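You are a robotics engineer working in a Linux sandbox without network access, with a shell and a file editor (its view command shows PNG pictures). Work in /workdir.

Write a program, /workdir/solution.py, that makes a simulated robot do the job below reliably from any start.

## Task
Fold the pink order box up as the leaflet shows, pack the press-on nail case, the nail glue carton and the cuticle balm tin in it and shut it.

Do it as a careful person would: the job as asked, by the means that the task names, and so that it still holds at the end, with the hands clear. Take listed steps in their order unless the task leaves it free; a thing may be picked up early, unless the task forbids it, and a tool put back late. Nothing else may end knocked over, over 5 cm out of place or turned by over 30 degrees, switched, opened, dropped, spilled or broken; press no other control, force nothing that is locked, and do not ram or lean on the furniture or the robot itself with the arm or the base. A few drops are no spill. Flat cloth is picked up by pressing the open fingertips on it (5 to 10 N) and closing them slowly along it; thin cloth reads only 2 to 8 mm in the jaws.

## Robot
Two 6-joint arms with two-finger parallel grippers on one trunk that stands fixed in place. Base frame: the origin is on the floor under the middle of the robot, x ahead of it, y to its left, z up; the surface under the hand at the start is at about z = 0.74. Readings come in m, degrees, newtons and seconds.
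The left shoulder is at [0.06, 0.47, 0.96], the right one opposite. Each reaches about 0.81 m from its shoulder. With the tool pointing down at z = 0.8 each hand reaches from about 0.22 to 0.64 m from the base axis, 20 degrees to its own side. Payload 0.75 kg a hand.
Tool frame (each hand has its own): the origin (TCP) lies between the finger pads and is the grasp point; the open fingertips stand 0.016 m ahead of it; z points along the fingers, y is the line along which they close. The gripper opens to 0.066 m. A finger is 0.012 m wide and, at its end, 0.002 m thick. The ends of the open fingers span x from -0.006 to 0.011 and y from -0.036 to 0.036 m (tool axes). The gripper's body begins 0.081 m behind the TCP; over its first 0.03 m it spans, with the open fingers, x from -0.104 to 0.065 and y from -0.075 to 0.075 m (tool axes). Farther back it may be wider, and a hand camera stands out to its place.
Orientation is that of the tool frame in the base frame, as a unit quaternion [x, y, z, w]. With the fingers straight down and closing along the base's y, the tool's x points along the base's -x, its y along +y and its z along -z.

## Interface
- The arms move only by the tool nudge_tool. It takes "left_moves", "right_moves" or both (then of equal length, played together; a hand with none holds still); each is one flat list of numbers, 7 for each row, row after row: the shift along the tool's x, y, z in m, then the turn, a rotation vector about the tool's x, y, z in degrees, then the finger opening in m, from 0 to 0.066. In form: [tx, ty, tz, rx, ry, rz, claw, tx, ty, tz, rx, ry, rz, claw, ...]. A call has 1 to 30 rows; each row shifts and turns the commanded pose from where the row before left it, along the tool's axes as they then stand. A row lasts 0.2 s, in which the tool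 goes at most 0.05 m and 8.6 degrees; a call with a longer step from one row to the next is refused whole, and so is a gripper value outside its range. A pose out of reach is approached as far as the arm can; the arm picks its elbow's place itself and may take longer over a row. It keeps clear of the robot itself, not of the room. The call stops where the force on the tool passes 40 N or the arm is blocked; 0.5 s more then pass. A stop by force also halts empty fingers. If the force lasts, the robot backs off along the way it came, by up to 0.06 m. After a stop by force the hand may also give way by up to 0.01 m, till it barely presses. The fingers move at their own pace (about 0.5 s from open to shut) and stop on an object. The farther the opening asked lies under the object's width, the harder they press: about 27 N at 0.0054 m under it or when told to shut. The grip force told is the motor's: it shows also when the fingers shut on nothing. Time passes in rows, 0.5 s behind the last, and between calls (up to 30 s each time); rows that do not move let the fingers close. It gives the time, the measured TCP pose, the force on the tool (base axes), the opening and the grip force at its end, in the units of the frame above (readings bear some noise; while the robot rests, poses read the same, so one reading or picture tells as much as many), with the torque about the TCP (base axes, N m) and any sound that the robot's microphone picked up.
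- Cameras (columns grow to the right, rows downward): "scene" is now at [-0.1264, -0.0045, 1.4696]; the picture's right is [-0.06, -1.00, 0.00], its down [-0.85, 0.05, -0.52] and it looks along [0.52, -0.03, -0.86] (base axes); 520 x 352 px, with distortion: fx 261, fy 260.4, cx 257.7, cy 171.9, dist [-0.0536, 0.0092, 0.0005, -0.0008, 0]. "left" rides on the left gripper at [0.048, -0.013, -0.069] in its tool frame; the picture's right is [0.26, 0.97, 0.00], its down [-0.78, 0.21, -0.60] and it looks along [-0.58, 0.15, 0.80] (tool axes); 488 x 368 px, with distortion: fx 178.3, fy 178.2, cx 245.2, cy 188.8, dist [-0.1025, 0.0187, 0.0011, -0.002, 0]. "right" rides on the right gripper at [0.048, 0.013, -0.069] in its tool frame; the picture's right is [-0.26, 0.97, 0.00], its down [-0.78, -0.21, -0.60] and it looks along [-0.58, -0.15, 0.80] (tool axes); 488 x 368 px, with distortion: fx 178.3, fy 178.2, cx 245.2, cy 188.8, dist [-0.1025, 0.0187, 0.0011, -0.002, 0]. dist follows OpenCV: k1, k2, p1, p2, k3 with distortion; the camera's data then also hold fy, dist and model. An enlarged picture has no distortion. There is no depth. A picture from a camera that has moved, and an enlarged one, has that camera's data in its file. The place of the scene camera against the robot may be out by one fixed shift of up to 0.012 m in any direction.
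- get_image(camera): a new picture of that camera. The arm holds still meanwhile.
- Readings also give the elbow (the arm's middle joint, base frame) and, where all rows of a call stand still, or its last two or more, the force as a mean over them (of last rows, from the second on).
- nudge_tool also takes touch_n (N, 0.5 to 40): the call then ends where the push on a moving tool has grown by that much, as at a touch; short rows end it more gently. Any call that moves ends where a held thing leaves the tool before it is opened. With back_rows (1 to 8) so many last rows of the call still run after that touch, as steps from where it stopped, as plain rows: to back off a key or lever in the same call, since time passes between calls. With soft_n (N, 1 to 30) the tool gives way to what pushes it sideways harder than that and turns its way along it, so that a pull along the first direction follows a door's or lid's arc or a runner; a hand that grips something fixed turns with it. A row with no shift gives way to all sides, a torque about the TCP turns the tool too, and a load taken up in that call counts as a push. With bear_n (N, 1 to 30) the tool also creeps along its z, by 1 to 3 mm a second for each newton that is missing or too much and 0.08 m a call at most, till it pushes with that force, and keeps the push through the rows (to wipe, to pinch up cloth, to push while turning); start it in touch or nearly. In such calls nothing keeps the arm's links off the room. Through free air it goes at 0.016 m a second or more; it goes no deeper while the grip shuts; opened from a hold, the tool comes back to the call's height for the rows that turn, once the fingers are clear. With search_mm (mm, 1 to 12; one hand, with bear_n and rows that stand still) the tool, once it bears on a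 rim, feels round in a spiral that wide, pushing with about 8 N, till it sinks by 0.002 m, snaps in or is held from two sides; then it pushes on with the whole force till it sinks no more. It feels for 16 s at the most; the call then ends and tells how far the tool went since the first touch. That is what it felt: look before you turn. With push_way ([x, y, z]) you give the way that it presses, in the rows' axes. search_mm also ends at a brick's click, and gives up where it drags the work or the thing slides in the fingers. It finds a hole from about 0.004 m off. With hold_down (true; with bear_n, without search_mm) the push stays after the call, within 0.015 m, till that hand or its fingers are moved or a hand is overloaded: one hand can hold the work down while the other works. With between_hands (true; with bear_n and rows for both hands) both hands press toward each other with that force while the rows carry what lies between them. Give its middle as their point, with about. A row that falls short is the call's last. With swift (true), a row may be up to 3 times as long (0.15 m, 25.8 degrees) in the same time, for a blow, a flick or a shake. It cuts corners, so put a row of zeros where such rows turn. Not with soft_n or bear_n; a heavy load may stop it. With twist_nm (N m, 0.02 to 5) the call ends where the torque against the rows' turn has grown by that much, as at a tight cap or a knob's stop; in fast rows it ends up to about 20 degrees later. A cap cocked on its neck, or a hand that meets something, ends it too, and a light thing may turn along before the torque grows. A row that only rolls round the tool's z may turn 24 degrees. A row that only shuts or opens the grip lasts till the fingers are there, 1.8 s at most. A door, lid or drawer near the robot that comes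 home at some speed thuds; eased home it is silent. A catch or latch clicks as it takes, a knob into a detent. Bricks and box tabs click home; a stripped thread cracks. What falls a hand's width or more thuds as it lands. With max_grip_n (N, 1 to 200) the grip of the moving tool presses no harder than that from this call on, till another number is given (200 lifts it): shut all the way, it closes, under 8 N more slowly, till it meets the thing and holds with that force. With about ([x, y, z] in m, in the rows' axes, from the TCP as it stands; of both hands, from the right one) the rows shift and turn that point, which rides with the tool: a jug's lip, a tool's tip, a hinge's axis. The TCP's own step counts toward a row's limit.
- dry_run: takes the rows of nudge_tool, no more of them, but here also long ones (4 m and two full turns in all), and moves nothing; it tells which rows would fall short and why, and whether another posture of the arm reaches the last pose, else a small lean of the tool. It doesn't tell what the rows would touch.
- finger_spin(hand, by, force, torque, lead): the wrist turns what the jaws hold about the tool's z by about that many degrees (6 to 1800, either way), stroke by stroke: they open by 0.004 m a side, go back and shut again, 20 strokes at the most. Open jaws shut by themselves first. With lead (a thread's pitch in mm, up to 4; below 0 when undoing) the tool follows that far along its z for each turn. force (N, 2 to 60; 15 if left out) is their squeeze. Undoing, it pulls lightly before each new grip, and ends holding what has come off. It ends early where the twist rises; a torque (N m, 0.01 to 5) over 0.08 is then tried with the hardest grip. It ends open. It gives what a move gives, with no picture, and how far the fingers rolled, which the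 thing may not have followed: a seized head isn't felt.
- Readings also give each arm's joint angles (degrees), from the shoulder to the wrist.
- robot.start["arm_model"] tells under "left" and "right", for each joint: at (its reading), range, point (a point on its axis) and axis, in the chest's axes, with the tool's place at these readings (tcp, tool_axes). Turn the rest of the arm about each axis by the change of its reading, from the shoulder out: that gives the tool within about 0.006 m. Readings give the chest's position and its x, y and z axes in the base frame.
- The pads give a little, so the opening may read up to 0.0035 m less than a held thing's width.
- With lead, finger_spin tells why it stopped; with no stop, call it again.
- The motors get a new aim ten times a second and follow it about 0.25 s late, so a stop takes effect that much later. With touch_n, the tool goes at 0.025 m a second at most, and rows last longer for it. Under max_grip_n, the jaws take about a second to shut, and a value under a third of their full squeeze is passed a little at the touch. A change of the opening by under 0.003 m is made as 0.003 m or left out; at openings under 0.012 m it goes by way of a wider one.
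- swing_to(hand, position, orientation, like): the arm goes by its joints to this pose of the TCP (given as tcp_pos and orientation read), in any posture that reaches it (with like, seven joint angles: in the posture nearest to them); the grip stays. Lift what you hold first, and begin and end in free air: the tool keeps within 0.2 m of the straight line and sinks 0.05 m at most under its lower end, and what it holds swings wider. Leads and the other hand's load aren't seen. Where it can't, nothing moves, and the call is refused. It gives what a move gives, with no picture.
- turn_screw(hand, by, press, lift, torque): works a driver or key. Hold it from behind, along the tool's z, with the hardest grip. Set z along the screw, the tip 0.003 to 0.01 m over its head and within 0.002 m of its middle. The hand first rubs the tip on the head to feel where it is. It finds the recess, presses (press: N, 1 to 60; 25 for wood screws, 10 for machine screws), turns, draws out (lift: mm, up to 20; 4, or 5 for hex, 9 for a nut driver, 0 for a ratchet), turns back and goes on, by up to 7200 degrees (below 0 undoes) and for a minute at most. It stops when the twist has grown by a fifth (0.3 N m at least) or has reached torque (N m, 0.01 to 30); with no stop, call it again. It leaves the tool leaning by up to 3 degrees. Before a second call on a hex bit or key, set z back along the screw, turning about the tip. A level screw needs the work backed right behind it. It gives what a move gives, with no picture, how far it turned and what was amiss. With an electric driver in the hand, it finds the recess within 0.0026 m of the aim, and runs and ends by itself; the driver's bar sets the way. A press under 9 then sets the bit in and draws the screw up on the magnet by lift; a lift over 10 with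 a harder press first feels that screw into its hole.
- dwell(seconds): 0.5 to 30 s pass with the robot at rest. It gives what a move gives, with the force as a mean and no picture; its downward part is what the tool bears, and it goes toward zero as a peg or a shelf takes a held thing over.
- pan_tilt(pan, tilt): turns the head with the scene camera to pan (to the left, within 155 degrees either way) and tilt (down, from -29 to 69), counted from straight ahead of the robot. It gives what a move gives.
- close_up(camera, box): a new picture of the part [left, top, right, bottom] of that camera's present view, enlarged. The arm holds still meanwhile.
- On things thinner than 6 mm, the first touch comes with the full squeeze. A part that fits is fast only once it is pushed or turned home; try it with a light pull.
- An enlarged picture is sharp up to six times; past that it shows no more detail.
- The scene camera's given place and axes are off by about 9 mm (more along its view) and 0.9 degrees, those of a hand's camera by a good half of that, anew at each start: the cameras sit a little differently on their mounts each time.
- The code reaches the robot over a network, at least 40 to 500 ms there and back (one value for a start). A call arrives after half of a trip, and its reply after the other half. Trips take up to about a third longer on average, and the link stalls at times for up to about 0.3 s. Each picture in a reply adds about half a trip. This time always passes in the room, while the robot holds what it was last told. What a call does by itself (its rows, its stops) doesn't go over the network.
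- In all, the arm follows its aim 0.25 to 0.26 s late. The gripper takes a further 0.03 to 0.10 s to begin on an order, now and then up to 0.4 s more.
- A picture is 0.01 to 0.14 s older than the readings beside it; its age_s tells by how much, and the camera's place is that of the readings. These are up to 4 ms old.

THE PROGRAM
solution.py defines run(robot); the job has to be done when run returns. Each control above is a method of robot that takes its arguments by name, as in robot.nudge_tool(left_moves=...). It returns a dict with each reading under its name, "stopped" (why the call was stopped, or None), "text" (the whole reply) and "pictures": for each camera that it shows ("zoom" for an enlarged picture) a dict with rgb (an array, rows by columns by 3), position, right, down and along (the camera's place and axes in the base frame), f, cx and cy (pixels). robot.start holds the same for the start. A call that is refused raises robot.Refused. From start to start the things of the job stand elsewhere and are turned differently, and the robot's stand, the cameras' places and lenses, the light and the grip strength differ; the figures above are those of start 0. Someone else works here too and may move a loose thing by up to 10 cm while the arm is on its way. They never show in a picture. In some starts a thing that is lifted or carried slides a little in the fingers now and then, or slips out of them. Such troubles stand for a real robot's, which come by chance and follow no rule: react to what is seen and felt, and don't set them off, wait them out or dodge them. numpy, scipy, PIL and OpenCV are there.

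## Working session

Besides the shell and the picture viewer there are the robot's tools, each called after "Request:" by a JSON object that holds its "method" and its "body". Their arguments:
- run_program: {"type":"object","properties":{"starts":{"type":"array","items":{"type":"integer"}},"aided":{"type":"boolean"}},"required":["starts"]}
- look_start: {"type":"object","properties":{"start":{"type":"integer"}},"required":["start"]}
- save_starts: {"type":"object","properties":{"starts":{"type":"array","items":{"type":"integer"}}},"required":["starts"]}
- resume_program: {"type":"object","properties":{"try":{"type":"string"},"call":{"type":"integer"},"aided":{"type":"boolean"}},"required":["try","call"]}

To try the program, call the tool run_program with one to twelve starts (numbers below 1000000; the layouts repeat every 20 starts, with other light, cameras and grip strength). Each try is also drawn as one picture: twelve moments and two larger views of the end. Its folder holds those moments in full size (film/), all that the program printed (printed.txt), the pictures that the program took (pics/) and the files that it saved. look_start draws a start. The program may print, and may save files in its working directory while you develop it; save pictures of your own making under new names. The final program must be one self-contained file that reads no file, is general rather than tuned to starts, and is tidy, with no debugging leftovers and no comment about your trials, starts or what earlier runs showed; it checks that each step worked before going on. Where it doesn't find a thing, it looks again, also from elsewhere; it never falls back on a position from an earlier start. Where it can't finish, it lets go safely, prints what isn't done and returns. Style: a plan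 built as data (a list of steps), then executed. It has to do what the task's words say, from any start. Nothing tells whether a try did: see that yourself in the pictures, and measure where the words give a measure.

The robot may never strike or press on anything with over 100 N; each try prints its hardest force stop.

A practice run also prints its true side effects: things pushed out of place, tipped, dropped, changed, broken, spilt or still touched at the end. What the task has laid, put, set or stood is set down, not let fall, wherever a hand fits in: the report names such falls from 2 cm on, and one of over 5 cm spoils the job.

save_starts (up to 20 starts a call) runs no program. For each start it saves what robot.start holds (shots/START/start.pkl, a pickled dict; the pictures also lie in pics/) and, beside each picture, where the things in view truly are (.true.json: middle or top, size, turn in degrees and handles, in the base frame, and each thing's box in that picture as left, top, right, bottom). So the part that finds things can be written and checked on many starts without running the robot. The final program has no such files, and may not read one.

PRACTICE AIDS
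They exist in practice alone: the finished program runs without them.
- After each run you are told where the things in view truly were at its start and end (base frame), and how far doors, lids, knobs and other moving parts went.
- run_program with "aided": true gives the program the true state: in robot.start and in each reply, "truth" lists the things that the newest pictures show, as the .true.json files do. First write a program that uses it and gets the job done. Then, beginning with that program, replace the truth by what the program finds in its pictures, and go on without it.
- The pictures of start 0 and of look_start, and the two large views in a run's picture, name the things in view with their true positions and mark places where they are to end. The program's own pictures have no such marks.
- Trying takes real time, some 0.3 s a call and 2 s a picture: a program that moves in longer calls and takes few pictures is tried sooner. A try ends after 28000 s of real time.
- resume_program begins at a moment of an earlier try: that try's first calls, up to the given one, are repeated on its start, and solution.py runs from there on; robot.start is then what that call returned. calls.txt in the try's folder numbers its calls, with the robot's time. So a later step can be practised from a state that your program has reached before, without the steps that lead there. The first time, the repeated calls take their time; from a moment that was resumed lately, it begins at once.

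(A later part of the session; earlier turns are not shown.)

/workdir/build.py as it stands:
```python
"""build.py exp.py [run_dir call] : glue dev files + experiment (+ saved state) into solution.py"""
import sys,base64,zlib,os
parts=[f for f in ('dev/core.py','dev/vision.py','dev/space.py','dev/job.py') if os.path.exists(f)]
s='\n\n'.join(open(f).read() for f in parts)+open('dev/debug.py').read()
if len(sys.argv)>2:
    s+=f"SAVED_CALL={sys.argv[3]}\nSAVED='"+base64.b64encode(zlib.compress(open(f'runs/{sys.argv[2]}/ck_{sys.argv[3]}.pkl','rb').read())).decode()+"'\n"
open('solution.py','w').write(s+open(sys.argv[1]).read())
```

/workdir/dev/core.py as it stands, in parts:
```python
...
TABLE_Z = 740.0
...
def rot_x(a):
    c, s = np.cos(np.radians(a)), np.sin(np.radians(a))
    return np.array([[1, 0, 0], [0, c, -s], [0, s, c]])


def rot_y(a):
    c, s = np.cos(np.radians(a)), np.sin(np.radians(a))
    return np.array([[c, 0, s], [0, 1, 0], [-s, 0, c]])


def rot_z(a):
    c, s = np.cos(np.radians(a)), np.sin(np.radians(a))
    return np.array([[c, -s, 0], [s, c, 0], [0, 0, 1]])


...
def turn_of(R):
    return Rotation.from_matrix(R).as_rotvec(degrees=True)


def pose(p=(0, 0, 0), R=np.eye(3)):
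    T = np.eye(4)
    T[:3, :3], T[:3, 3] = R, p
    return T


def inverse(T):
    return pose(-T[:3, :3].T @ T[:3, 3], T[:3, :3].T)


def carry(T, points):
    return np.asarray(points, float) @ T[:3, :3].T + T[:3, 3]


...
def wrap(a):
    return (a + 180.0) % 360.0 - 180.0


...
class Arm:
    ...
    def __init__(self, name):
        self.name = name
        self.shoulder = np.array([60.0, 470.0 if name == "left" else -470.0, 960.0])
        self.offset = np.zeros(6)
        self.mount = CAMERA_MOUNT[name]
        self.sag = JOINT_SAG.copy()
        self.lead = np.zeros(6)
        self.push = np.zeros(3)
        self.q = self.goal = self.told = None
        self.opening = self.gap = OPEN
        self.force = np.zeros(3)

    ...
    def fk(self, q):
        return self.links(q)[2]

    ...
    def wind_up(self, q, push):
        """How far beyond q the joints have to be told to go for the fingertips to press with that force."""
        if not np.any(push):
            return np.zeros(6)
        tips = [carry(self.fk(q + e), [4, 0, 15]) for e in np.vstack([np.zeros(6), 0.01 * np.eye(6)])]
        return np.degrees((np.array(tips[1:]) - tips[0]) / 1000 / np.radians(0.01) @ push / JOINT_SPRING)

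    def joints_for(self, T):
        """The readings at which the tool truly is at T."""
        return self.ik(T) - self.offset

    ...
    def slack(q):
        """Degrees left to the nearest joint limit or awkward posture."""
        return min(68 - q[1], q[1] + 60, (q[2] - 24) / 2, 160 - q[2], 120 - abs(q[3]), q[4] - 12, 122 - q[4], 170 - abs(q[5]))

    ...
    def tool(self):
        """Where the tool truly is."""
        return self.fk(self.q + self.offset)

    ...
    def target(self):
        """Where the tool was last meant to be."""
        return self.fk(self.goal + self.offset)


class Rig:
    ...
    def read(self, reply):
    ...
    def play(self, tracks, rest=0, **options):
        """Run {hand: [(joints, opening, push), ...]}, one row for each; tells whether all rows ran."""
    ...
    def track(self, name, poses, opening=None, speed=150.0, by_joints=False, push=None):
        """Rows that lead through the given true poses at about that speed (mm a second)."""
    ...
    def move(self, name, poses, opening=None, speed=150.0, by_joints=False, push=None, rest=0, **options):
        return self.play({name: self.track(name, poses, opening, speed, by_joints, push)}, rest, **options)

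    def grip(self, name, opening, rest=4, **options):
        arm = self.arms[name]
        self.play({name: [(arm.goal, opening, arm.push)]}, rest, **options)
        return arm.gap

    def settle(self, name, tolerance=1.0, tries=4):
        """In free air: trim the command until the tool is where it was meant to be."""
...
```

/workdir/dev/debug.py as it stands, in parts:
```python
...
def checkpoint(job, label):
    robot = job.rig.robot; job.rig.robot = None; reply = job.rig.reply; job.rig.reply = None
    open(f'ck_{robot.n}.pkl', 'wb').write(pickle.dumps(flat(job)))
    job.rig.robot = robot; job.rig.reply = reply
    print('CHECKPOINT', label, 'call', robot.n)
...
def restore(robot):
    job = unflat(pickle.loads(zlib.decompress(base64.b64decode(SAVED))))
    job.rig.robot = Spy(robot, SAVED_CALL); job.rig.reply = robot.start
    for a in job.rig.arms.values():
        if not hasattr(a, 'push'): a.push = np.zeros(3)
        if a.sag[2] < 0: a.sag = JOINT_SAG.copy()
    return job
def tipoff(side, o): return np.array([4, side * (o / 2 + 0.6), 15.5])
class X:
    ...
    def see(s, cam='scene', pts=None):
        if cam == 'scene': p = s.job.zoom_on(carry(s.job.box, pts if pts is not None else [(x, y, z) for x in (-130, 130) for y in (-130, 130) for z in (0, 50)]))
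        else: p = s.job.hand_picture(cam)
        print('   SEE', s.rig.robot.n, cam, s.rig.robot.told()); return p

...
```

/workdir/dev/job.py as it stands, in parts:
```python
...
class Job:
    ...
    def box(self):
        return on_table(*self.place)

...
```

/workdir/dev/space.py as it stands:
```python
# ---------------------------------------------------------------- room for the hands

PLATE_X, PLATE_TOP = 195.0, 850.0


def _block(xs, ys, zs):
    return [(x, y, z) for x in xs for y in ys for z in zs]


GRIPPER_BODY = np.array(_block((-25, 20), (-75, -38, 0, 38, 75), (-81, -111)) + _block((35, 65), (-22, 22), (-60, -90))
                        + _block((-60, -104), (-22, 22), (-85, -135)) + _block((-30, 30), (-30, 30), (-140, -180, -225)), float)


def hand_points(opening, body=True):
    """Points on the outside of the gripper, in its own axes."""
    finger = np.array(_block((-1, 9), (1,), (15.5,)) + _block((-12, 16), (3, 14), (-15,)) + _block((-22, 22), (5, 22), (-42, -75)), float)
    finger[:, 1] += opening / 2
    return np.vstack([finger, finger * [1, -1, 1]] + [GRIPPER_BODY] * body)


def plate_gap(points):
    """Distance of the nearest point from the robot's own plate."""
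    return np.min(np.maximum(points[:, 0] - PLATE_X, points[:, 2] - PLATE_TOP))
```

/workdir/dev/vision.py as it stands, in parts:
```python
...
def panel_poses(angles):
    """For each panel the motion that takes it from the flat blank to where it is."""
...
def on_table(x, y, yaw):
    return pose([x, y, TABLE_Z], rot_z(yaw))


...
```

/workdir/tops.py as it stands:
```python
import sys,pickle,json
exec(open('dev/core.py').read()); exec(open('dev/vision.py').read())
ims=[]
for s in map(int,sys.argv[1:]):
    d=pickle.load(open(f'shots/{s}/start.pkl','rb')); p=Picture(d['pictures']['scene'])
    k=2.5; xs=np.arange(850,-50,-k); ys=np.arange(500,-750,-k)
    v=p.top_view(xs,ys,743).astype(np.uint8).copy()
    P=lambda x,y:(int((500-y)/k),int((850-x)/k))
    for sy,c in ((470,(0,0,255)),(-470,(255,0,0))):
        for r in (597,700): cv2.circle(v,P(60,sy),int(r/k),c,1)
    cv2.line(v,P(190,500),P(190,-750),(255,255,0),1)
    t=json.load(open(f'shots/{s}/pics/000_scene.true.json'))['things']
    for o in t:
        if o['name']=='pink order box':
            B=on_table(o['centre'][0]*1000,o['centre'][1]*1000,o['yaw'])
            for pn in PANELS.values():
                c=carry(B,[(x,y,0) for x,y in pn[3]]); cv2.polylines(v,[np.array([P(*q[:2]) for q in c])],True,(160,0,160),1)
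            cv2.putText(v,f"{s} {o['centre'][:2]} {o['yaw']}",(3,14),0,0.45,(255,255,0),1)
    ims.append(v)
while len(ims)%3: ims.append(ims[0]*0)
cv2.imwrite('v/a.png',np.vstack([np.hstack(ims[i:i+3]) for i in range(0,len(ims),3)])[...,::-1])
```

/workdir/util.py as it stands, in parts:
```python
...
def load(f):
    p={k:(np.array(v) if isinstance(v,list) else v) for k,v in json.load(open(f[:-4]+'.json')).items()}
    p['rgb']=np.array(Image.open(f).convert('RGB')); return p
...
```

View /workdir/v/a.png

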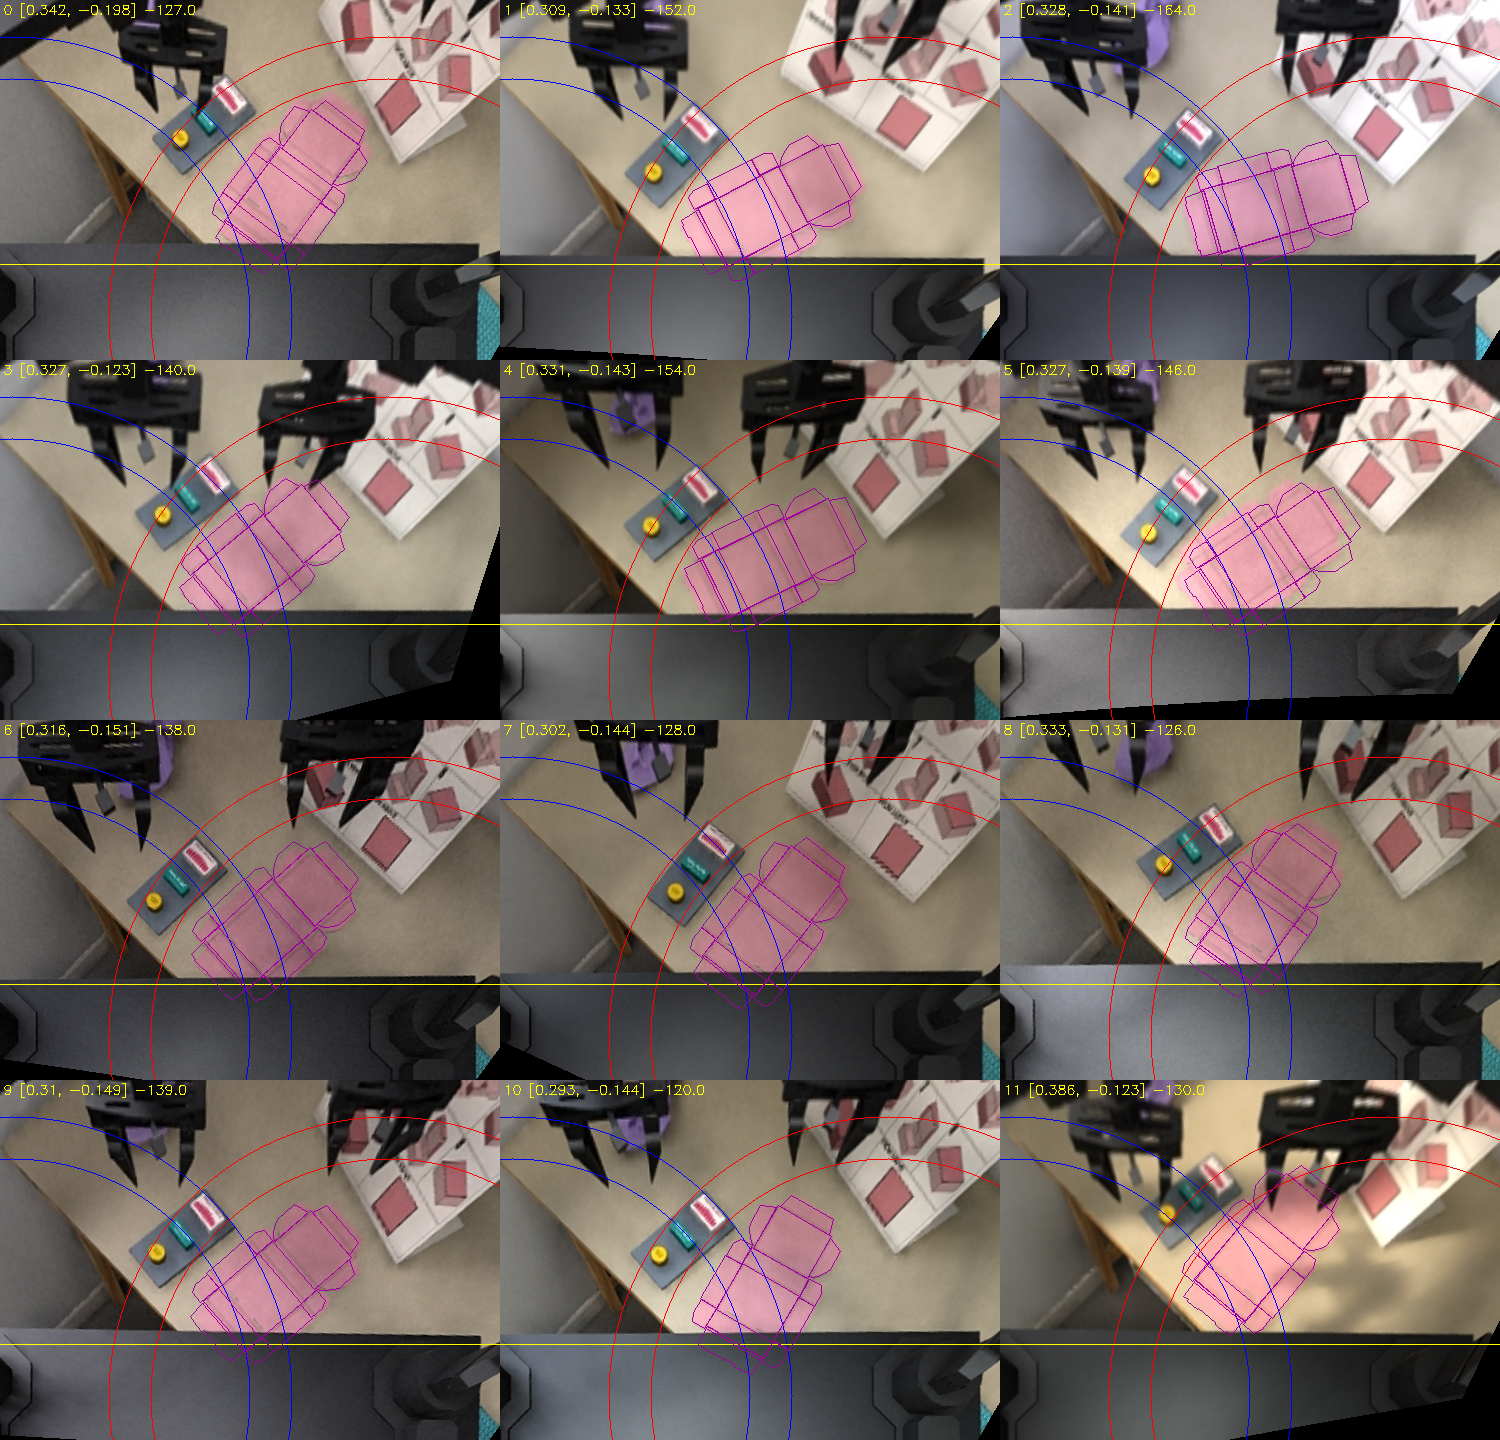

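```bash
cd /workdir
python3 - <<'E'
import json,glob
names={}
for s in range(20):
    th={}
    for f in glob.glob(f'shots/{s}/pics/*.true.json'):
        for t in json.load(open(f))['things']: th[t['name']]=t
    print(s,' | '.join(f"{k[:14]} {[int(v*1000) for v in t['centre'][:2]]} {t.get('yaw')}" for k,t in th.items() if 'centre' in t and 'moves' not in t and k not in('press-on nail case','nail glue carton','cuticle balm tin')))
    for k,t in th.items(): names[k]=t.get('size')
print(names)
E
```

```text
0 pink order box [342, -198] -127.0 | order board [513, -3] -140.0
1 pink order box [309, -133] -152.0 | order board [459, 56] -134.0
2 pink order box [328, -141] -164.0
3 pink order box [327, -123] -140.0
4 pink order box [331, -143] -154.0
5 pink order box [327, -139] -146.0 | order board [450, 50] -132.0
6 pink order box [316, -151] -138.0
7 pink order box [302, -144] -128.0 | order box leaf [600, -425] -132.0
8 pink order box [333, -131] -126.0 | order board [496, 32] -145.0
9 pink order box [310, -149] -139.0 | order board [443, 56] -141.0
10 pink order box [293, -144] -120.0 | order board [449, 42] -140.0
11 pink order box [386, -123] -130.0 | order board [540, 32] -141.0
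12 pink order box [305, -146] -146.0
13 pink order box [325, -153] -168.0 | order board [458, 62] -143.0
14 pink order box [326, -141] -127.0
15 pink order box [325, -121] -137.0 | order board [476, 26] -131.0
16 pink order box [344, -135] -140.0
17 pink order box [309, -151] -125.0
18 pink order box [308, -204] -133.0 | order box leaf [576, -498] -139.0
19 pink order box [359, 96] -107.0 | order board [373, 308] -89.0
{'pink order box': [0.163, 0.133, 0.003], 'press-on nail case': [0.08, 0.045, 0.017], 'pink order box inside': [0.136, 0.096], 'nail glue carton': [0.07, 0.026, 0.017], 'cuticle balm tin': [0.042, 0.042, 0.017], 'pink order box left front ear': None, 'order board': [0.12, 0.24, 0.008], 'pink order box left side': None, 'pink order box inner wall': None, 'pink order box wall top': None, 'pink order box front wall': None, 'pink order box right lid wing': None, 'pink order box right back ear': None, 'pink order box lid': None, 'pink order box back wall': None, 'pink order box lid flap': None, 'pink order box left lid wing': None, 'pink order box left back ear': None, 'pink order box right side': None, 'pink order box right front ear': None, 'order box leaflet': [0.42, 0.193, 0.265]}
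```

```bash
cd /workdir; sed -i 's/k=2.5; xs=np.arange(850,-50,-k); ys=np.arange(500,-750,-k)/k=3.0; xs=np.arange(950,50,-k); ys=np.arange(600,-900,-k)/; s/int((500-y)\/k),int((850-x)\/k)/int((600-y)\/k),int((950-x)\/k)/' tops.py; python3 tops.py 12 13 14 15 16 17 18 19 7
```

```text
(no output)
```

View /workdir/v/a.png

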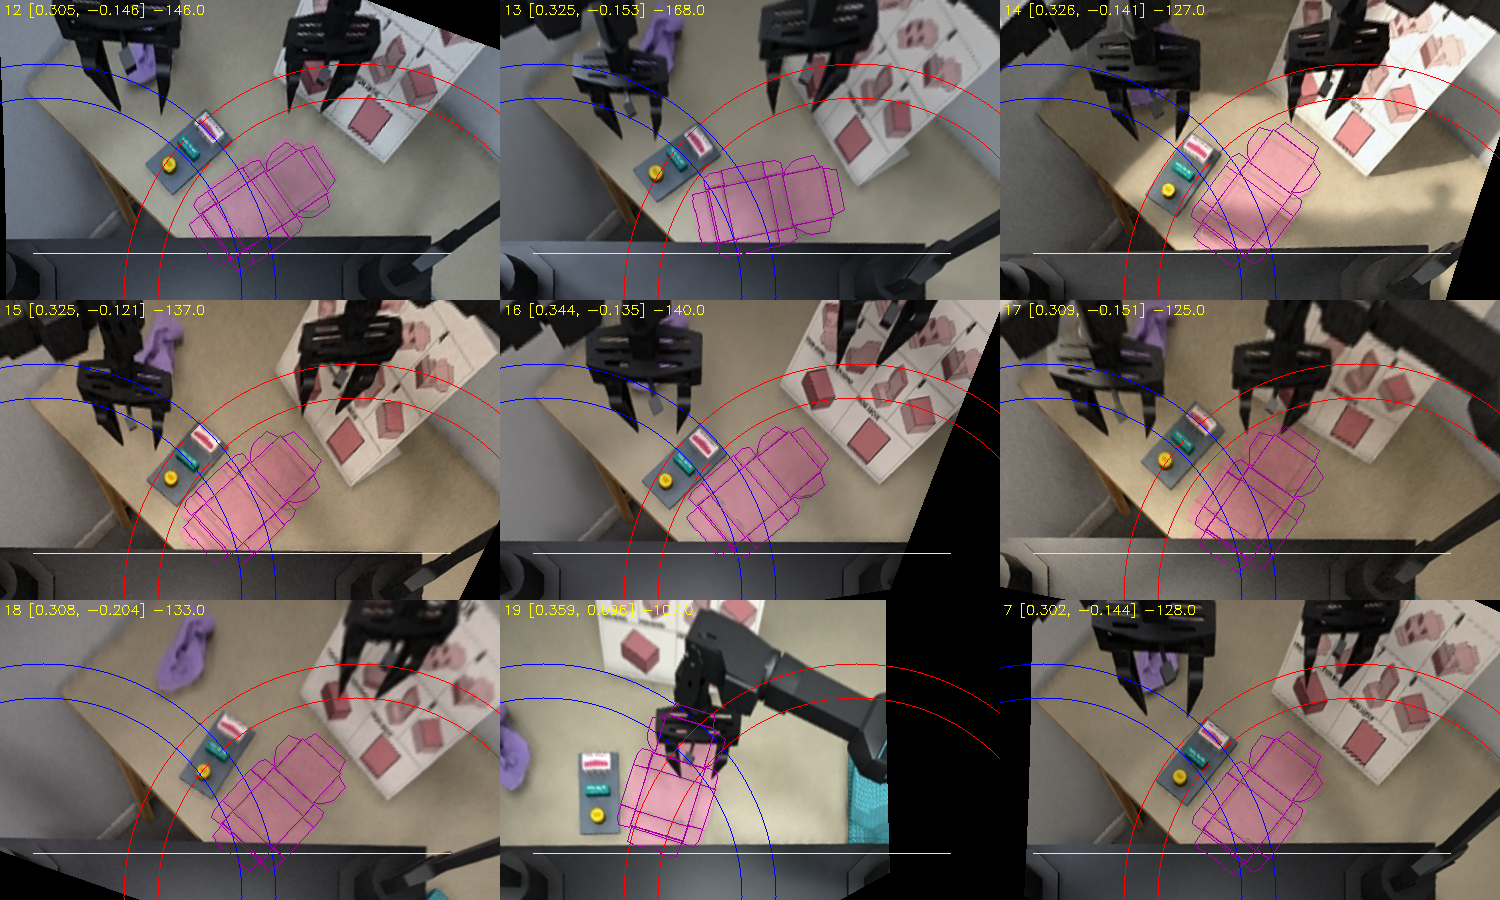

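```bash
cd /workdir; python3 - <<'E'
import json,glob
exec(open('dev/core.py').read()); exec(open('dev/vision.py').read())
np.set_printoptions(precision=1,suppress=True)
acc={}
for s in range(20):
    th={}
    for f in glob.glob(f'shots/{s}/pics/*.true.json'):
        for t in json.load(open(f))['things']: th[t['name']]=t
    b=th['pink order box']; B=inverse(on_table(b['centre'][0]*1000,b['centre'][1]*1000,b['yaw']))
    for k,t in th.items():
        if 'pivot' in t:
            acc.setdefault(k[15:],[]).append(np.r_[carry(B,np.array(t['pivot'])*1000),carry(B,np.array(t['centre'])*1000),B[:3,:3]@t['axis']])
for k,v in acc.items(): print(k,len(v),np.mean(v,0))
E
```

```text
left front ear 18 [-105.8  -63.2    1.  -105.   -92.5    1.    -1.    -0.     0. ]
left side 18 [ -81.6   -0.1    1.  -105.2    0.     1.    -0.     1.     0. ]
inner wall 15 [  -0.  -120.4    1.     0.  -143.6    1.    -1.    -0.     0. ]
wall top 14 [   0.  -113.6    1.     0.1 -117.1    1.    -1.    -0.     0. ]
front wall 16 [  0.  -66.6   1.    0.1 -90.1   1.   -1.   -0.    0. ]
right lid wing 12 [ 76.3 175.6   1.   93.9 178.5   1.    0.   -1.    0. ]
right back ear 19 [105.6  63.3   1.  104.9  89.9   1.    1.    0.    0. ]
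lid 16 [ -0.2 113.8   1.   -0.2 175.3   1.    1.    0.    0. ]
back wall 20 [-0.1 66.6  1.  -0.2 90.3  1.   1.   0.   0. ]
lid flap 8 [ -0.7 236.5   1.   -0.7 255.7   1.    1.    0.    0. ]
left lid wing 9 [-77.7 175.2   1.  -95.  178.1   1.   -0.    1.    0. ]
left back ear 15 [-105.8   63.1    1.  -105.1   89.7    1.     1.     0.     0. ]
right side 18 [ 81.4   0.    1.  105.1   0.2   1.    0.   -1.    0. ]
right front ear 10 [105.7 -63.4   1.  104.9 -92.5   1.   -1.   -0.    0. ]
```

```bash
cd /workdir; cat >> dev/debug.py <<'E'
TRUE_PTS = {'front': ('front wall', (0, -66.6), (0, -90.1)), 'top': ('wall top', (0, -113.6), (0, -117.1)), 'inner': ('inner wall', (0, -120.4), (0, -143.6)),
            'back': ('back wall', (0, 66.6), (0, 90.2)), 'lid': ('lid', (0, 113.7), (0, 175.2)), 'flap': ('lid flap', (0, 236.5), (0, 255.7))}
for _h, _s in (('left', -1), ('right', 1)):
    TRUE_PTS.update({_h + ' side': (_h + ' side', (_s * 81.5, 0), (_s * 105.1, 0)), _h + ' front ear': (_h + ' front ear', (_s * 105.8, -63.2), (_s * 105, -92.5)),
                     _h + ' back ear': (_h + ' back ear', (_s * 105.8, 63.2), (_s * 105, 89.8)), _h + ' wing': (_h + ' lid wing', (_s * 77, 175.3), None)})
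def true_state(truth, n=None, angles=None):
    """place (truth frame) and angles from the newest truth"""
    angles = dict(angles or {}); P, W = [], []
    for k, (nm, piv, cen) in TRUE_PTS.items():
        t = truth.get('pink order box ' + nm)
        if t and (n is None or t['n'] == n): angles[k] = t['now']
    poses = panel_poses(angles)
    for k, (nm, piv, cen) in TRUE_PTS.items():
        t = truth.get('pink order box ' + nm)
        if t and (n is None or t['n'] == n):
            P.append(carry(poses[k], [*piv, 1.5])); W.append(t['pivot'])
            if cen: P.append(carry(poses[k], [*cen, 1.5])); W.append(t['centre'])
    if len(P) < 4: return None, angles
    P, W = np.array(P)[:, :2], np.array(W)[:, :2] * 1000
    p, w = P - P.mean(0), W - W.mean(0)
    yaw = np.degrees(np.arctan2(np.sum(p[:, 0] * w[:, 1] - p[:, 1] * w[:, 0]), np.sum(p * w)))
    return np.r_[W.mean(0) - rot_z(yaw)[:2, :2] @ P.mean(0), yaw], angles
def sync(job):
    r = job.rig.robot; place, job.angles = true_state(r.truth, r.n, job.angles)
    if place is None: return
    if not hasattr(job, 'D'): job.D = job.box @ inverse(on_table(*place)); print('D', job.place - place)
    B = job.D @ on_table(*place); new = np.r_[B[:2, 3], np.degrees(np.arctan2(B[1, 0], B[0, 0]))]
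    new[2] = job.place[2] + wrap(new[2] - job.place[2])
    print('   moved', carry(inverse(job.box), B[:3, 3])[:2].round(1), round(new[2] - job.place[2], 1), 'now', new.round(1)); job.place = new
def AT(job, P, R, side, o):
    return job.box @ pose(np.array(P, float) - R @ tipoff(side, o), R)
def best_spin(job, h, poses):
    """poses: list of (P, R at spin variant 0 [tool +y from A to B], o); returns flip"""
    a = job.rig.arms[h]; sc = []
    for flip in (0, 1):
        Ts = [AT(job, P, R @ rot_z(180 * flip), 1 if flip else -1, o) for P, R, o in poses]
        sc.append((min(a.slack(a.joints_for(T)) for T in Ts), min(plate_gap(carry(T, hand_points(p[2]))) for T, p in zip(Ts, poses)), min(carry(T, GRIPPER_BODY)[:, 2].min() for T in Ts) - TABLE_Z))
    print('   flips', np.round(sc)); return int(np.argmax([min(s[0], s[1], s[2] - 20) for s in sc]))
def jaws(heading, roll=0.0, pitch=0.0):
    """tool +y (A to B) along heading, fingers down; roll lifts B"""
    return rot_z(heading) @ rot_y(-roll) @ rot_x(pitch) @ np.array([[0, 1, 0], [1, 0, 0], [0, 0, -1.0]])
class Op:
    def __init__(s, job, h, poses, flip=None):
        s.job, s.h, s.a, s.rig = job, h, job.rig.arms[h], job.rig
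        f = best_spin(job, h, poses); s.flip = f if flip is None else flip; s.side = 1 if s.flip else -1
    def T(s, P, R, o): return AT(s.job, P, R @ rot_z(180 * s.flip), s.side, o)
    def tell(s, tag=''):
        a = s.a; M = inverse(s.job.box) @ a.tool; B = s.job.box[:3, :3]
        print(tag, 'A', carry(M, tipoff(s.side, a.gap)).round(1), 'B', carry(M, tipoff(-s.side, a.gap)).round(1), 'rot', (B.T @ turn_of(a.tool[:3, :3] @ a.target[:3, :3].T)).round(1), 'F', (B.T @ a.force).round(0), 'gap %.1f' % a.gap)
    def hop(s, P, R, o): s.job.hop(s.h, s.T(P, R, o), o); s.rig.settle(s.h); s.tell('hop')
    def go(s, poses, F=None, speed=60, tag='', settle=0, **kw):
        """poses (P, R, o[, told opening])"""
        a = s.a; track = []; goal, push, op = a.goal, a.push, a.opening
        for k, p in enumerate(poses):
            t = s.rig.track(s.h, [s.T(*p[:3])], None, speed, push=None if F is None else s.job.box[:3, :3] @ np.array(F, float))
            track += [(q, a.opening + (p[-1] - a.opening) * (j + 1) / len(t), f) for j, (q, _, f) in enumerate(t)]
            a.goal, a.opening, a.push = track[-1]
        a.goal, a.push, a.opening = goal, push, op
        ok = s.rig.play({s.h: track}, **kw)
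        if settle: s.rig.settle(s.h)
        s.tell(tag); return ok
def look(job, cam='scene', update=True):
    X(job).see(cam, [(x, y, z) for x in (-130, 130) for y in (-170, 280) for z in (0, 50)])
    if update: sync(job)
def drag(job, h, at, heading, places, force=12):
    a = job.rig.arms[h]; R = jaws(heading); P = np.r_[at, 3.0] - 33 * R[:, 1]
    op = Op(job, h, [(P, R, 66)]); op.hop(P + [0, 0, 60], R, 66); op.go([(P + [0, 0, 8], R, 66)], settle=1)
    op.go([(P, R, 66)], F=[0, 0, -force], speed=30, tag='down')
    local = inverse(job.box) @ a.target
    job.rig.move(h, [on_table(*p) @ local for p in places], speed=60, rest=1); job.place = np.array(places[-1], float); op.tell('dragged')
    op.go([(P, R, 66)], F=[0, 0, 0]); op.go([(P + [0, 0, 60], R, 66)])
def fold_flat(job, h, at, heading, length, roll=30, inside=14, flip=None, pitch=0):
    u = rot_z(heading)[:, 0]; o = min(66, length + inside + 5); C = np.r_[at, 3.0]; P = C - inside * u; t0 = -2.0
    J = lambda t: jaws(heading, t, pitch)
    op = Op(job, h, [(P, J(0), o), (P, J(roll), o), (P, J(roll), 3)], flip); op.hop(P + [0, 0, 60], J(t0), o); op.go([(P + [0, 0, 8], J(t0), o)], settle=1, tag='hover')
    op.go([(P, J(t0), o)], F=[0, 0, -5], speed=30, tag='down')
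    g = job.rig.grip(h, o - 20, rest=5, max_grip_n=4); op.tell('closed')
    P = P + u * (o - g) / 2
    op.go([(P, J(t0 + 1), g, o - 20)], F=-3 * u + [0, 0, -18], max_grip_n=5, tag='pressed')
    op.go([(P, J(t), g, o - 20) for t in (3, 8)], max_grip_n=8, tag='8')
    op.go([(P, J(t), g - 1, o - 20) for t in (15, 22, roll)], max_grip_n=8, tag='rolled', rest=1); look(job, h, False)
    g = op.a.gap
    op.go([(P, J(roll), w) for w in np.linspace(g - 4, 3, 12)], F=[0, 0, -12], max_grip_n=15, tag='pinched', rest=3); look(job, h, False)
    op.go([(P, J(roll), w) for w in (10, 18, 26, 34, 42)], F=[0, 0, -3], tag='opened', rest=1); look(job, h, False)
    op.go([(P + [0, 0, 5], J(10), 42), (P + [0, 0, 70], J(10), 42)], F=[0, 0, 0]); look(job)
E
cat > e.py <<'E'
def run(robot):
    job=restore(robot); h='right'
    look(job)
    drag(job,h,(0,10),90,[(335,-160,-170),(370,-175,-185),(395,-195,-195)])
    look(job)
    checkpoint(job,'dragged')
    fold_flat(job,h,(-81.5,0),180,47.2)
    checkpoint(job,'left')
    fold_flat(job,h,(81.5,0),0,47.2)
    checkpoint(job,'right')
    job.rig.robot.dwell(seconds=20); look(job)
E
python3 build.py e.py 007_start5 50
```

```text
(no output)
```

Request:
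{"method": "resume_program", "body": {"try": "007_start5", "call": 50, "aided": true}}

```text
start 5: the program crashed; ended at 164 s after 24 calls; force stops 0; side effects: order box is still touched; picture: runs/023_start5/film.png
truly, at the start (base frame, m): pink order box middle [0.327, -0.139, 0.741], turned -146.0 degrees; press-on nail case middle [0.509, -0.004, 0.756], turned -132.0 degrees; pink order box inside top [0.328, -0.14, 0.743], turned -146.0 degrees; nail glue carton middle [0.45, 0.05, 0.756], turned -132.0 degrees; cuticle balm tin middle [0.394, 0.1, 0.756], turned -132.0 degrees; pink order box left front ear middle [0.362, -0.003, 0.741], turned to -0.0 degrees (shut 90.0, open 0.0); order board middle [0.45, 0.05, 0.744], turned -132.0 degrees; pink order box back wall middle [0.378, -0.214, 0.741], turned to -0.0 degrees (shut 90.0, open 0.0); pink order box right side middle [0.24, -0.198, 0.741], turned to -0.0 degrees (shut 90.0, open 0.0); pink order box front wall middle [0.276, -0.064, 0.741], turned to -0.0 degrees (shut 90.0, open 0.0); pink order box inner wall middle [0.246, -0.02, 0.741], turned to 0.0 degrees (shut 90.0, open 0.0); pink order box left side middle [0.414, -0.08, 0.741], turned to -0.0 degrees (shut 90.0, open 0.0); pink order box wall top middle [0.261, -0.042, 0.741], turned to -0.0 degrees (shut 90.0, open 0.0); pink order box right back ear middle [0.29, -0.272, 0.741], turned to 0.0 degrees (shut 90.0, open 0.0); pink order box right front ear middle [0.188, -0.121, 0.741], turned to -0.0 degrees (shut 90.0, open 0.0); pink order box left back ear middle [0.464, -0.154, 0.741], turned to 0.0 degrees (shut 90.0, open 0.0)
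truly, at the end (base frame, m): pink order box middle [0.356, -0.179, 0.741], turned -151.0 degrees; press-on nail case middle [0.509, -0.004, 0.756], turned -132.0 degrees; pink order box inside top [0.356, -0.181, 0.743], turned -151.0 degrees; nail glue carton middle [0.45, 0.05, 0.756], turned -132.0 degrees; cuticle balm tin middle [0.394, 0.1, 0.756], turned -132.0 degrees; pink order box left side middle [0.448, -0.129, 0.743], turned to 4.6 degrees (shut 90.0, open 0.0); pink order box left front ear middle [0.404, -0.048, 0.743], turned to 0.0 degrees (shut 90.0, open 0.0); pink order box left back ear middle [0.491, -0.208, 0.743], turned to 0.0 degrees (shut 90.0, open 0.0); pink order box front wall middle [0.312, -0.1, 0.742], turned to 0.1 degrees (shut 90.0, open 0.0); pink order box back wall middle [0.399, -0.259, 0.741], turned to 0.0 degrees (shut 90.0, open 0.0); pink order box wall top middle [0.3, -0.076, 0.742], turned to 0.0 degrees (shut 90.0, open 0.0); pink order box inner wall middle [0.287, -0.053, 0.742], turned to -0.0 degrees (shut 90.0, open 0.0); order board middle [0.45, 0.05, 0.744], turned -132.0 degrees; pink order box left lid wing middle [0.524, -0.291, 0.742], turned to 0.0 degrees (shut 90.0, open 0.0); pink order box right side middle [0.263, -0.23, 0.742], turned to 0.1 degrees (shut 90.0, open 0.0); pink order box lid middle [0.44, -0.333, 0.742], turned to 0.0 degrees (shut 90.0, open 0.0)
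truly, parts that move: pink order box left front ear turns from 90 (shut) to 0 (open) degrees: -0 at the start, -0 to -0 on the way, 0 at the end; pink order box back wall turns from 90 (shut) to 0 (open) degrees: -0 at the start, -0 to -0 on the way, 0 at the end; pink order box right side turns from 90 (shut) to 0 (open) degrees: -0 at the start, -0 to 0.1 on the way, 0.1 at the end; pink order box front wall turns from 90 (shut) to 0 (open) degrees: -0 at the start, -0 to 0.2 on the way, 0.1 at the end; pink order box inner wall turns from 90 (shut) to 0 (open) degrees: 0 at the start, 0 to 0 on the way, -0 at the end; pink order box left side turns from 90 (shut) to 0 (open) degrees: -0 at the start, -0 to 11.7 on the way, 4.6 at the end; pink order box wall top turns from 90 (shut) to 0 (open) degrees: -0 at the start, -0 to -0 on the way, 0 at the end; pink order box right back ear turns from 90 (shut) to 0 (open) degrees: 0 at the start, 0 to 0 on the way, 0 at the end
68. 78.]]
hop A [  0.7 -23.6  62.6] B [ 0.5 43.6 63. ] rot [ 0.3 -0.1  0.2] F [7. 2. 2.] gap 66.0
 A [ -0.  -22.7  10.6] B [-0.1 44.5 10.5] rot [-0.1 -0.1  0.1] F [-2. -1.  3.] gap 66.0
down A [  2.5 -21.9   3.5] B [ 2.5 45.1  3.4] rot [-0.1 -0.4 -0. ] F [ 1.  1. 24.] gap 65.8
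dragged A [ 22.8 -36.9   3.5] B [21.8 29.6  3.1] rot [-0.3 -0.9  0.8] F [12.  1. 20.] gap 65.3
 A [  7.6 -30.1   3.9] B [ 7.7 37.1  3.5] rot [-0.3 -0.4 -0.1] F [ 4. -1.  8.] gap 66.0
 A [ -0.2 -21.5  59.9] B [ 0.3 45.7 59.8] rot [-0.  -0.3 -0.4] F [ 0.  1. -6.] gap 66.0
   SEE 59 scene box [0.359, -0.177, 0.742] -151.0 tilt 0
   moved [46.1 -6.2] 43.6 now [ 352.1 -177.  -151.4]
CHECKPOINT dragged call 59
   flips [[-4. 87. 50.]
 [-4. 83. 50.]]
hop A [-68.4  -0.1  63. ] B [-135.6   -0.1   60.8] rot [0.1 0.1 0. ] F [-6. -2. -2.] gap 66.0
hover A [-68.8  -0.8  10. ] B [-136.    -0.6    7.9] rot [-0.   0.2 -0.1] F [-6. -2. -3.] gap 66.0
down A [-68.8  -1.    3.5] B [-135.9   -0.9    1.3] rot [-0.4  0.1 -0.1] F [ 2.  0. 10.] gap 66.0
closed A [-70.3  -1.3   3.7] B [-131.7   -1.     1.3] rot [-0.3 -0.2 -0.2] F [ 2.  1. 13.] gap 60.3
pressed A [-70.4  -0.9   3.4] B [-128.9   -0.8    2.2] rot [-0.1 -0.2 -0.1] F [-14.  -4.  15.] gap 57.3
8 A [-67.3  -0.2   3.5] B [-124.6    0.1   10.7] rot [-0.1 -0.8 -0.3] F [-13.  -3.  17.] gap 56.6
rolled A [-67.1  -0.2   3.8] B [-108.8   -0.    26.9] rot [ 0.8 -1.  -0.6] F [-0. -2. 18.] gap 46.5
   SEE 74 right box [0.356, -0.179, 0.741] -151.0 tilt 0; left side 4.6
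Traceback (most recent call last):
  File "solution.py", line 829, in run
    fold_flat(job,h,(-81.5,0),180,47.2)
    ~~~~~~~~~^^^^^^^^^^^^^^^^^^^^^^^^^^
  File "solution.py", line 818, in fold_flat
    op.go([(P, J(roll), w) for w in np.linspace(g - 4, 3, 12)], F=[0, 0, -12], max_grip_n=15, tag='pinched', rest=3); look(job, h, False)
    ~~~~~^^^^^^^^^^^^^^^^^^^^^^^^^^^^^^^^^^^^^^^^^^^^^^^^^^^^^^^^^^^^^^^^^^^^^^^^^^^^^^^^^^^^^^^^^^^^^^^^^^^^^^^^^^^
  File "solution.py", line 790, in go
    t = s.rig.track(s.h, [s.T(*p[:3])], None, speed, push=None if F is None else s.job.box[:3, :3] @ np.array(F, float))
  File "solution.py", line 205, in track
    raise Trouble(f"the {name} hand cannot reach {B[:3, 3].round()}")
<run_path>.Trouble: the right hand cannot reach [ 419. -136.  766.]
```

```bash
cd /workdir
python3 - <<'E'
s=open('dev/debug.py').read()
s=s.replace("""    return job.box @ pose(np.array(P, float) - R @ tipoff(side, o), R)
def best""","""    return job.box @ pose(np.array(P, float) - R @ lowtip(R, side, o), R)
def lowtip(R, side, o): return np.array([4 - np.clip(R[2, 0] * 100, -5, 5), side * (o / 2 + 0.6), 15.5])
def best""")
s=s.replace("carry(M, tipoff(s.side, a.gap)).round(1), 'B', carry(M, tipoff(-s.side, a.gap)).round(1)","carry(M, lowtip(M, s.side, a.gap)).round(1), 'B', carry(M, lowtip(M, -s.side, a.gap)).round(1)")
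s=s[:s.index('def fold_flat')]+'''def pick(job, h, maker, pitches=(0, 8, -8, 15, -15, 22, -22)):
    a = job.rig.arms[h]; best = None
    for pitch in pitches:
        for flip in (0, 1):
            poses = maker(pitch); Ts = [AT(job, P, R @ rot_z(180 * flip), 1 if flip else -1, o) for P, R, o in poses]
            qs = np.array([a.joints_for(T) for T in Ts])
            sc = (min(a.slack(q) for q in qs), min(plate_gap(carry(T, hand_points(p[2]))) for T, p in zip(Ts, poses)) - 10, min(carry(T, GRIPPER_BODY)[:, 2].min() for T in Ts) - TABLE_Z - 15)
            v = min(*sc, 8) - abs(pitch) * 0.2 - 1e-3 * np.abs(qs[:, 5]).max()
            if best is None or v > best[0]: best = (v, pitch, flip, sc)
    print('   pick', best); return best[1:3]
def fold_flat(job, h, at, heading, length, roll=32, inside=14, over=25, strokes=5):
    u = rot_z(heading)[:, 0]; o = min(66, length + inside + 5); C = np.r_[at, 3.0]; P = C - inside * u; t0 = -2.0
    pitch, flip = pick(job, h, lambda p: [(P, jaws(heading, t, p), o) for t in (0, roll / 2, roll)] + [(C, jaws(heading, over, p), 3)])
    J = lambda t: jaws(heading, t, pitch)
    op = Op(job, h, [(P, J(0), o)], flip); op.hop(P + [0, 0, 60], J(t0), o); op.go([(P + [0, 0, 8], J(t0), o)], settle=1, tag='hover')
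    op.go([(P, J(t0), o)], F=[0, 0, -5], speed=30, tag='down')
    for k in range(strokes):
        g = job.rig.grip(h, o - 20, rest=5, max_grip_n=4 if k == 0 else 6); op.tell('closed')
        if k == 0: P = P + u * (o - g) / 2
        op.go([(P, J(t0 + 1), g, o - 20)], F=-3 * u + [0, 0, -18], max_grip_n=5 if k == 0 else 8, tag='pressed', rest=2); g = op.a.gap; look(job, h, False)
        if g < o - 16: break
        op.go([(P, J(t), g - 1, g - 3) for t in (0, 2, 5, 8, 12)], max_grip_n=14, tag='12')
        op.go([(P, J(t), g - 2, g - 6) for t in np.linspace(16, roll, 5)], tag='rolled', rest=1); look(job, h, False)
        o = min(66, op.a.gap + 10)
        op.go([(P, J(t), o) for t in np.linspace(roll - 4, t0 + 1, 6)], F=[0, 0, -12], tag='back', rest=1); look(job, h, False)
    g = op.a.gap
    op.go([(P, J(0), w) for w in np.linspace(g - 4, 3, 12)], F=[0, 0, -12], max_grip_n=15, tag='pinched', rest=3); look(job, h, False)
    op.go([(P, J(t), 3, 0) for t in np.linspace(5, over, 5)], tag='over', rest=1); look(job, h, False)
    op.go([(P, J(over - k * 5), w) for k, w in enumerate((10, 18, 26, 34, 42))], F=[0, 0, -3], tag='opened', rest=1); look(job, h, False)
    op.go([(P + [0, 0, 5], J(5), 42), (P + [0, 0, 70], J(5), 42)], F=[0, 0, 0]); look(job)
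'''
open('dev/debug.py','w').write(s)
E
cat > e.py <<'E'
def run(robot):
    job=restore(robot); h='right'
    fold_flat(job,h,(-81.5,0),180,47.2)
    checkpoint(job,'left')
    job.rig.robot.dwell(seconds=20); look(job)
E
python3 build.py e.py 023_start5 59
```

```text
(no output)
```

Request:
{"method": "resume_program", "body": {"try": "023_start5", "call": 59, "aided": true}}

```text
start 5: the program ran to its end; ended at 193 s after 21 calls; force stops 0; side effects: none; picture: runs/024_start5/film.png
truly, at the start (base frame, m): pink order box middle [0.327, -0.139, 0.741], turned -146.0 degrees; press-on nail case middle [0.509, -0.004, 0.756], turned -132.0 degrees; pink order box inside top [0.328, -0.14, 0.743], turned -146.0 degrees; nail glue carton middle [0.45, 0.05, 0.756], turned -132.0 degrees; cuticle balm tin middle [0.394, 0.1, 0.756], turned -132.0 degrees; pink order box left front ear middle [0.362, -0.003, 0.741], turned to -0.0 degrees (shut 90.0, open 0.0); order board middle [0.45, 0.05, 0.744], turned -132.0 degrees; pink order box back wall middle [0.378, -0.214, 0.741], turned to -0.0 degrees (shut 90.0, open 0.0); pink order box right side middle [0.24, -0.198, 0.741], turned to -0.0 degrees (shut 90.0, open 0.0); pink order box front wall middle [0.276, -0.064, 0.741], turned to -0.0 degrees (shut 90.0, open 0.0); pink order box inner wall middle [0.246, -0.02, 0.741], turned to 0.0 degrees (shut 90.0, open 0.0); pink order box left side middle [0.414, -0.08, 0.741], turned to -0.0 degrees (shut 90.0, open 0.0); pink order box wall top middle [0.261, -0.042, 0.741], turned to -0.0 degrees (shut 90.0, open 0.0); pink order box right back ear middle [0.29, -0.272, 0.741], turned to 0.0 degrees (shut 90.0, open 0.0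); pink order box right front ear middle [0.188, -0.121, 0.741], turned to -0.0 degrees (shut 90.0, open 0.0); pink order box left back ear middle [0.464, -0.154, 0.741], turned to 0.0 degrees (shut 90.0, open 0.0)
truly, at the end (base frame, m): pink order box middle [0.347, -0.183, 0.742], turned -152.0 degrees; press-on nail case middle [0.509, -0.004, 0.756], turned -132.0 degrees; pink order box inside top [0.348, -0.185, 0.743], turned -152.0 degrees; nail glue carton middle [0.45, 0.05, 0.756], turned -132.0 degrees; cuticle balm tin middle [0.394, 0.1, 0.756], turned -132.0 degrees; pink order box left side middle [0.439, -0.133, 0.742], turned to 0.0 degrees (shut 90.0, open 0.0); pink order box left front ear middle [0.395, -0.052, 0.742], turned to 0.1 degrees (shut 90.0, open 0.0); pink order box left back ear middle [0.482, -0.212, 0.742], turned to 0.1 degrees (shut 90.0, open 0.0); pink order box front wall middle [0.304, -0.104, 0.742], turned to 0.2 degrees (shut 90.0, open 0.0); pink order box back wall middle [0.39, -0.263, 0.741], turned to -0.0 degrees (shut 90.0, open 0.0); pink order box wall top middle [0.291, -0.08, 0.742], turned to -0.0 degrees (shut 90.0, open 0.0); order board middle [0.45, 0.05, 0.744], turned -132.0 degrees; pink order box inner wall middle [0.279, -0.057, 0.742], turned to -0.0 degrees (shut 90.0, open 0.0); pink order box left lid wing middle [0.515, -0.295, 0.742], turned to 0.0 degrees (shut 90.0, open 0.0); pink order box lid middle [0.43, -0.338, 0.742], turned to 0.0 degrees (shut 90.0, open 0.0); pink order box right side middle [0.254, -0.234, 0.742], turned to 0.1 degrees (shut 90.0, open 0.0)
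truly, parts that move: pink order box left front ear turns from 90 (shut) to 0 (open) degrees: -0 at the start, -0 to 0.1 on the way, 0.1 at the end; pink order box back wall turns from 90 (shut) to 0 (open) degrees: -0 at the start, -0 to -0 on the way, -0 at the end; pink order box right side turns from 90 (shut) to 0 (open) degrees: -0 at the start, -0 to 0.1 on the way, 0.1 at the end; pink order box front wall turns from 90 (shut) to 0 (open) degrees: -0 at the start, -0 to 0.3 on the way, 0.2 at the end; pink order box inner wall turns from 90 (shut) to 0 (open) degrees: 0 at the start, 0 to 0 on the way, -0 at the end; pink order box left side turns from 90 (shut) to 0 (open) degrees: -0 at the start, -0 to 1.1 on the way, 0 at the end; pink order box wall top turns from 90 (shut) to 0 (open) degrees: -0 at the start, -0 to -0 on the way, -0 at the end; pink order box right back ear turns from 90 (shut) to 0 (open) degrees: 0 at the start, 0 to 0 on the way, 0 at the end
   pick (np.float64(5.966406253712997), -8, 1, (np.float64(7.63540870251175), np.float64(83.39685690818851), np.float64(40.77148013417866)))
   flips [[ 20. 166.  70.]
 [ 20. 160.  83.]]
hop A [-66.7  -0.3  61.9] B [-133.8   -0.1   59.4] rot [ 0.3 -0.1 -0.1] F [-1.  0. -4.] gap 66.0
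hover A [-67.3   0.3  11.3] B [-134.5    0.4    9.1] rot [ 0.1  0.1 -0.1] F [10.  3.  2.] gap 66.0
down A [-68.8  -0.    3.3] B [-136.     0.1    1.4] rot [ 0.1  0.4 -0.1] F [12.  2. 10.] gap 66.0
closed A [-77.4  -0.4   3.5] B [-130.8   -0.4    2.2] rot [-0.2  0.6  0.1] F [ 2. -0. 10.] gap 52.2
pressed A [-74.7   0.2   3.3] B [-125.8   -0.     2.6] rot [-0.3  0.2  0.2] F [-14.  -4.  14.] gap 49.9
   SEE 70 right box [0.356, -0.179, 0.741] -152.0 tilt 0; left side 1.1
pinched A [-75.4   1.4   3.4] B [-80.7   1.4   3.5] rot [-0.   0.5 -0.2] F [-3. -1.  7.] gap 4.1
   SEE 72 right box [0.35, -0.183, 0.741] -151.0 tilt 0
over A [-76.1   1.3   3.5] B [-77.2   1.3   4. ] rot [-0.1 -0.  -0.2] F [-8. -2.  6.] gap 0.0
   SEE 74 right box [0.35, -0.183, 0.742] -151.0 tilt 0
opened A [-73.5   0.2   3.6] B [-116.9    0.1    7.3] rot [ 0.  -0.1  0.2] F [11.  4.  8.] gap 42.3
   SEE 76 right box [0.347, -0.184, 0.741] -151.0 tilt 0
 A [-73.4   0.4  68.1] B [-116.4    0.3   71.7] rot [-0.1 -0.3  0. ] F [-0.  1. -6.] gap 41.9
   SEE 78 scene box [0.347, -0.183, 0.742] -152.0 tilt 0
   moved [13.3 -0.3] -0.5 now [ 340.2 -183.1 -151.9]
CHECKPOINT left call 78
   SEE 80 scene box [0.347, -0.183, 0.742] -152.0 tilt 0
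   moved [0. 0.] 0.0 now [ 340.2 -183.1 -151.9]
```

```bash
cd /workdir; python3 - <<'E'
s=open('dev/core.py').read()
s=s.replace("tips = [carry(self.fk(q + e), [4, 0, 15])","tips = [carry(self.fk(q + e), self.tip)")
s=s.replace("        self.push = np.zeros(3)\n        self.q =","        self.push, self.tip = np.zeros(3), np.array([4.0, 0, 15])\n        self.q =")
open('dev/core.py','w').write(s)
s=open('dev/debug.py').read()
s=s.replace("        if a.sag[2] < 0","        if not hasattr(a, 'tip'): a.tip = np.array([4.0, 0, 15])\n        if a.sag[2] < 0")
s=s.replace("        ok = s.rig.play({s.h: track}, **kw)","        a.tip = tipoff(s.side, poses[0][2])\n        ok = s.rig.play({s.h: track}, **kw)")
s=s[:s.index("    op.go([(P, J(t0), o)], F=[0, 0, -5], speed=30, tag='down')")]+'''    op.go([(P, J(t0), o)], F=[0, 0, -16], speed=30, tag='down', rest=1)
    F = -4 * u + [0, 0, -18]; g = length + inside - 1.2
    op.go([(P, J(t0), g + 1), (P, J(t0), g, g - 3)], F=F, max_grip_n=14, tag='closed', rest=3); g = op.a.gap
    op.go([(P, J(t), g - 1, op.a.opening - 3 * (t > 1)) for t in (-1, 0, 2, 5, 8, 12)], tag='12'); g = op.a.gap; told = op.a.opening
    op.go([(P, J(t), g - 1, min(told, g - 3)) for t in np.linspace(16, roll, 5)], tag='rolled', rest=1); look(job, h, False)
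    for k in range(strokes):
        o = min(66, op.a.gap + 8)
        op.go([(P, J(t), o) for t in np.linspace(roll - 4, t0 + 1, 6)], F=[0, 0, -14], tag='back', rest=1); look(job, h, False)
        while o > 4:
            w = max(3, op.a.gap - 10)
            op.go([(P, J(t0 + 1), v) for v in np.linspace(op.a.gap, w, 4)[1:]], F=F, tag='close', rest=2); o = op.a.gap
            if o > w + 3: break
        look(job, h, False)
        if o < 15: break
        op.go([(P, J(t), o - 1, o - 4) for t in np.linspace(4, roll, 7)], tag='rolled', rest=1); look(job, h, False)
    op.go([(P, J(t), 3, 0) for t in np.linspace(5, over, 5)], F=[0, 0, -12], tag='over', rest=1); look(job, h, False)
    op.go([(P, J(over - k * 5), w) for k, w in enumerate((10, 18, 26, 34, 42))], F=[0, 0, -3], tag='opened', rest=1); look(job, h, False)
    op.go([(P + [0, 0, 5], J(5), 42), (P + [0, 0, 70], J(5), 42)], F=[0, 0, 0]); look(job)
'''
open('dev/debug.py','w').write(s)
E
python3 build.py e.py 023_start5 59
```

```text
(no output)
```

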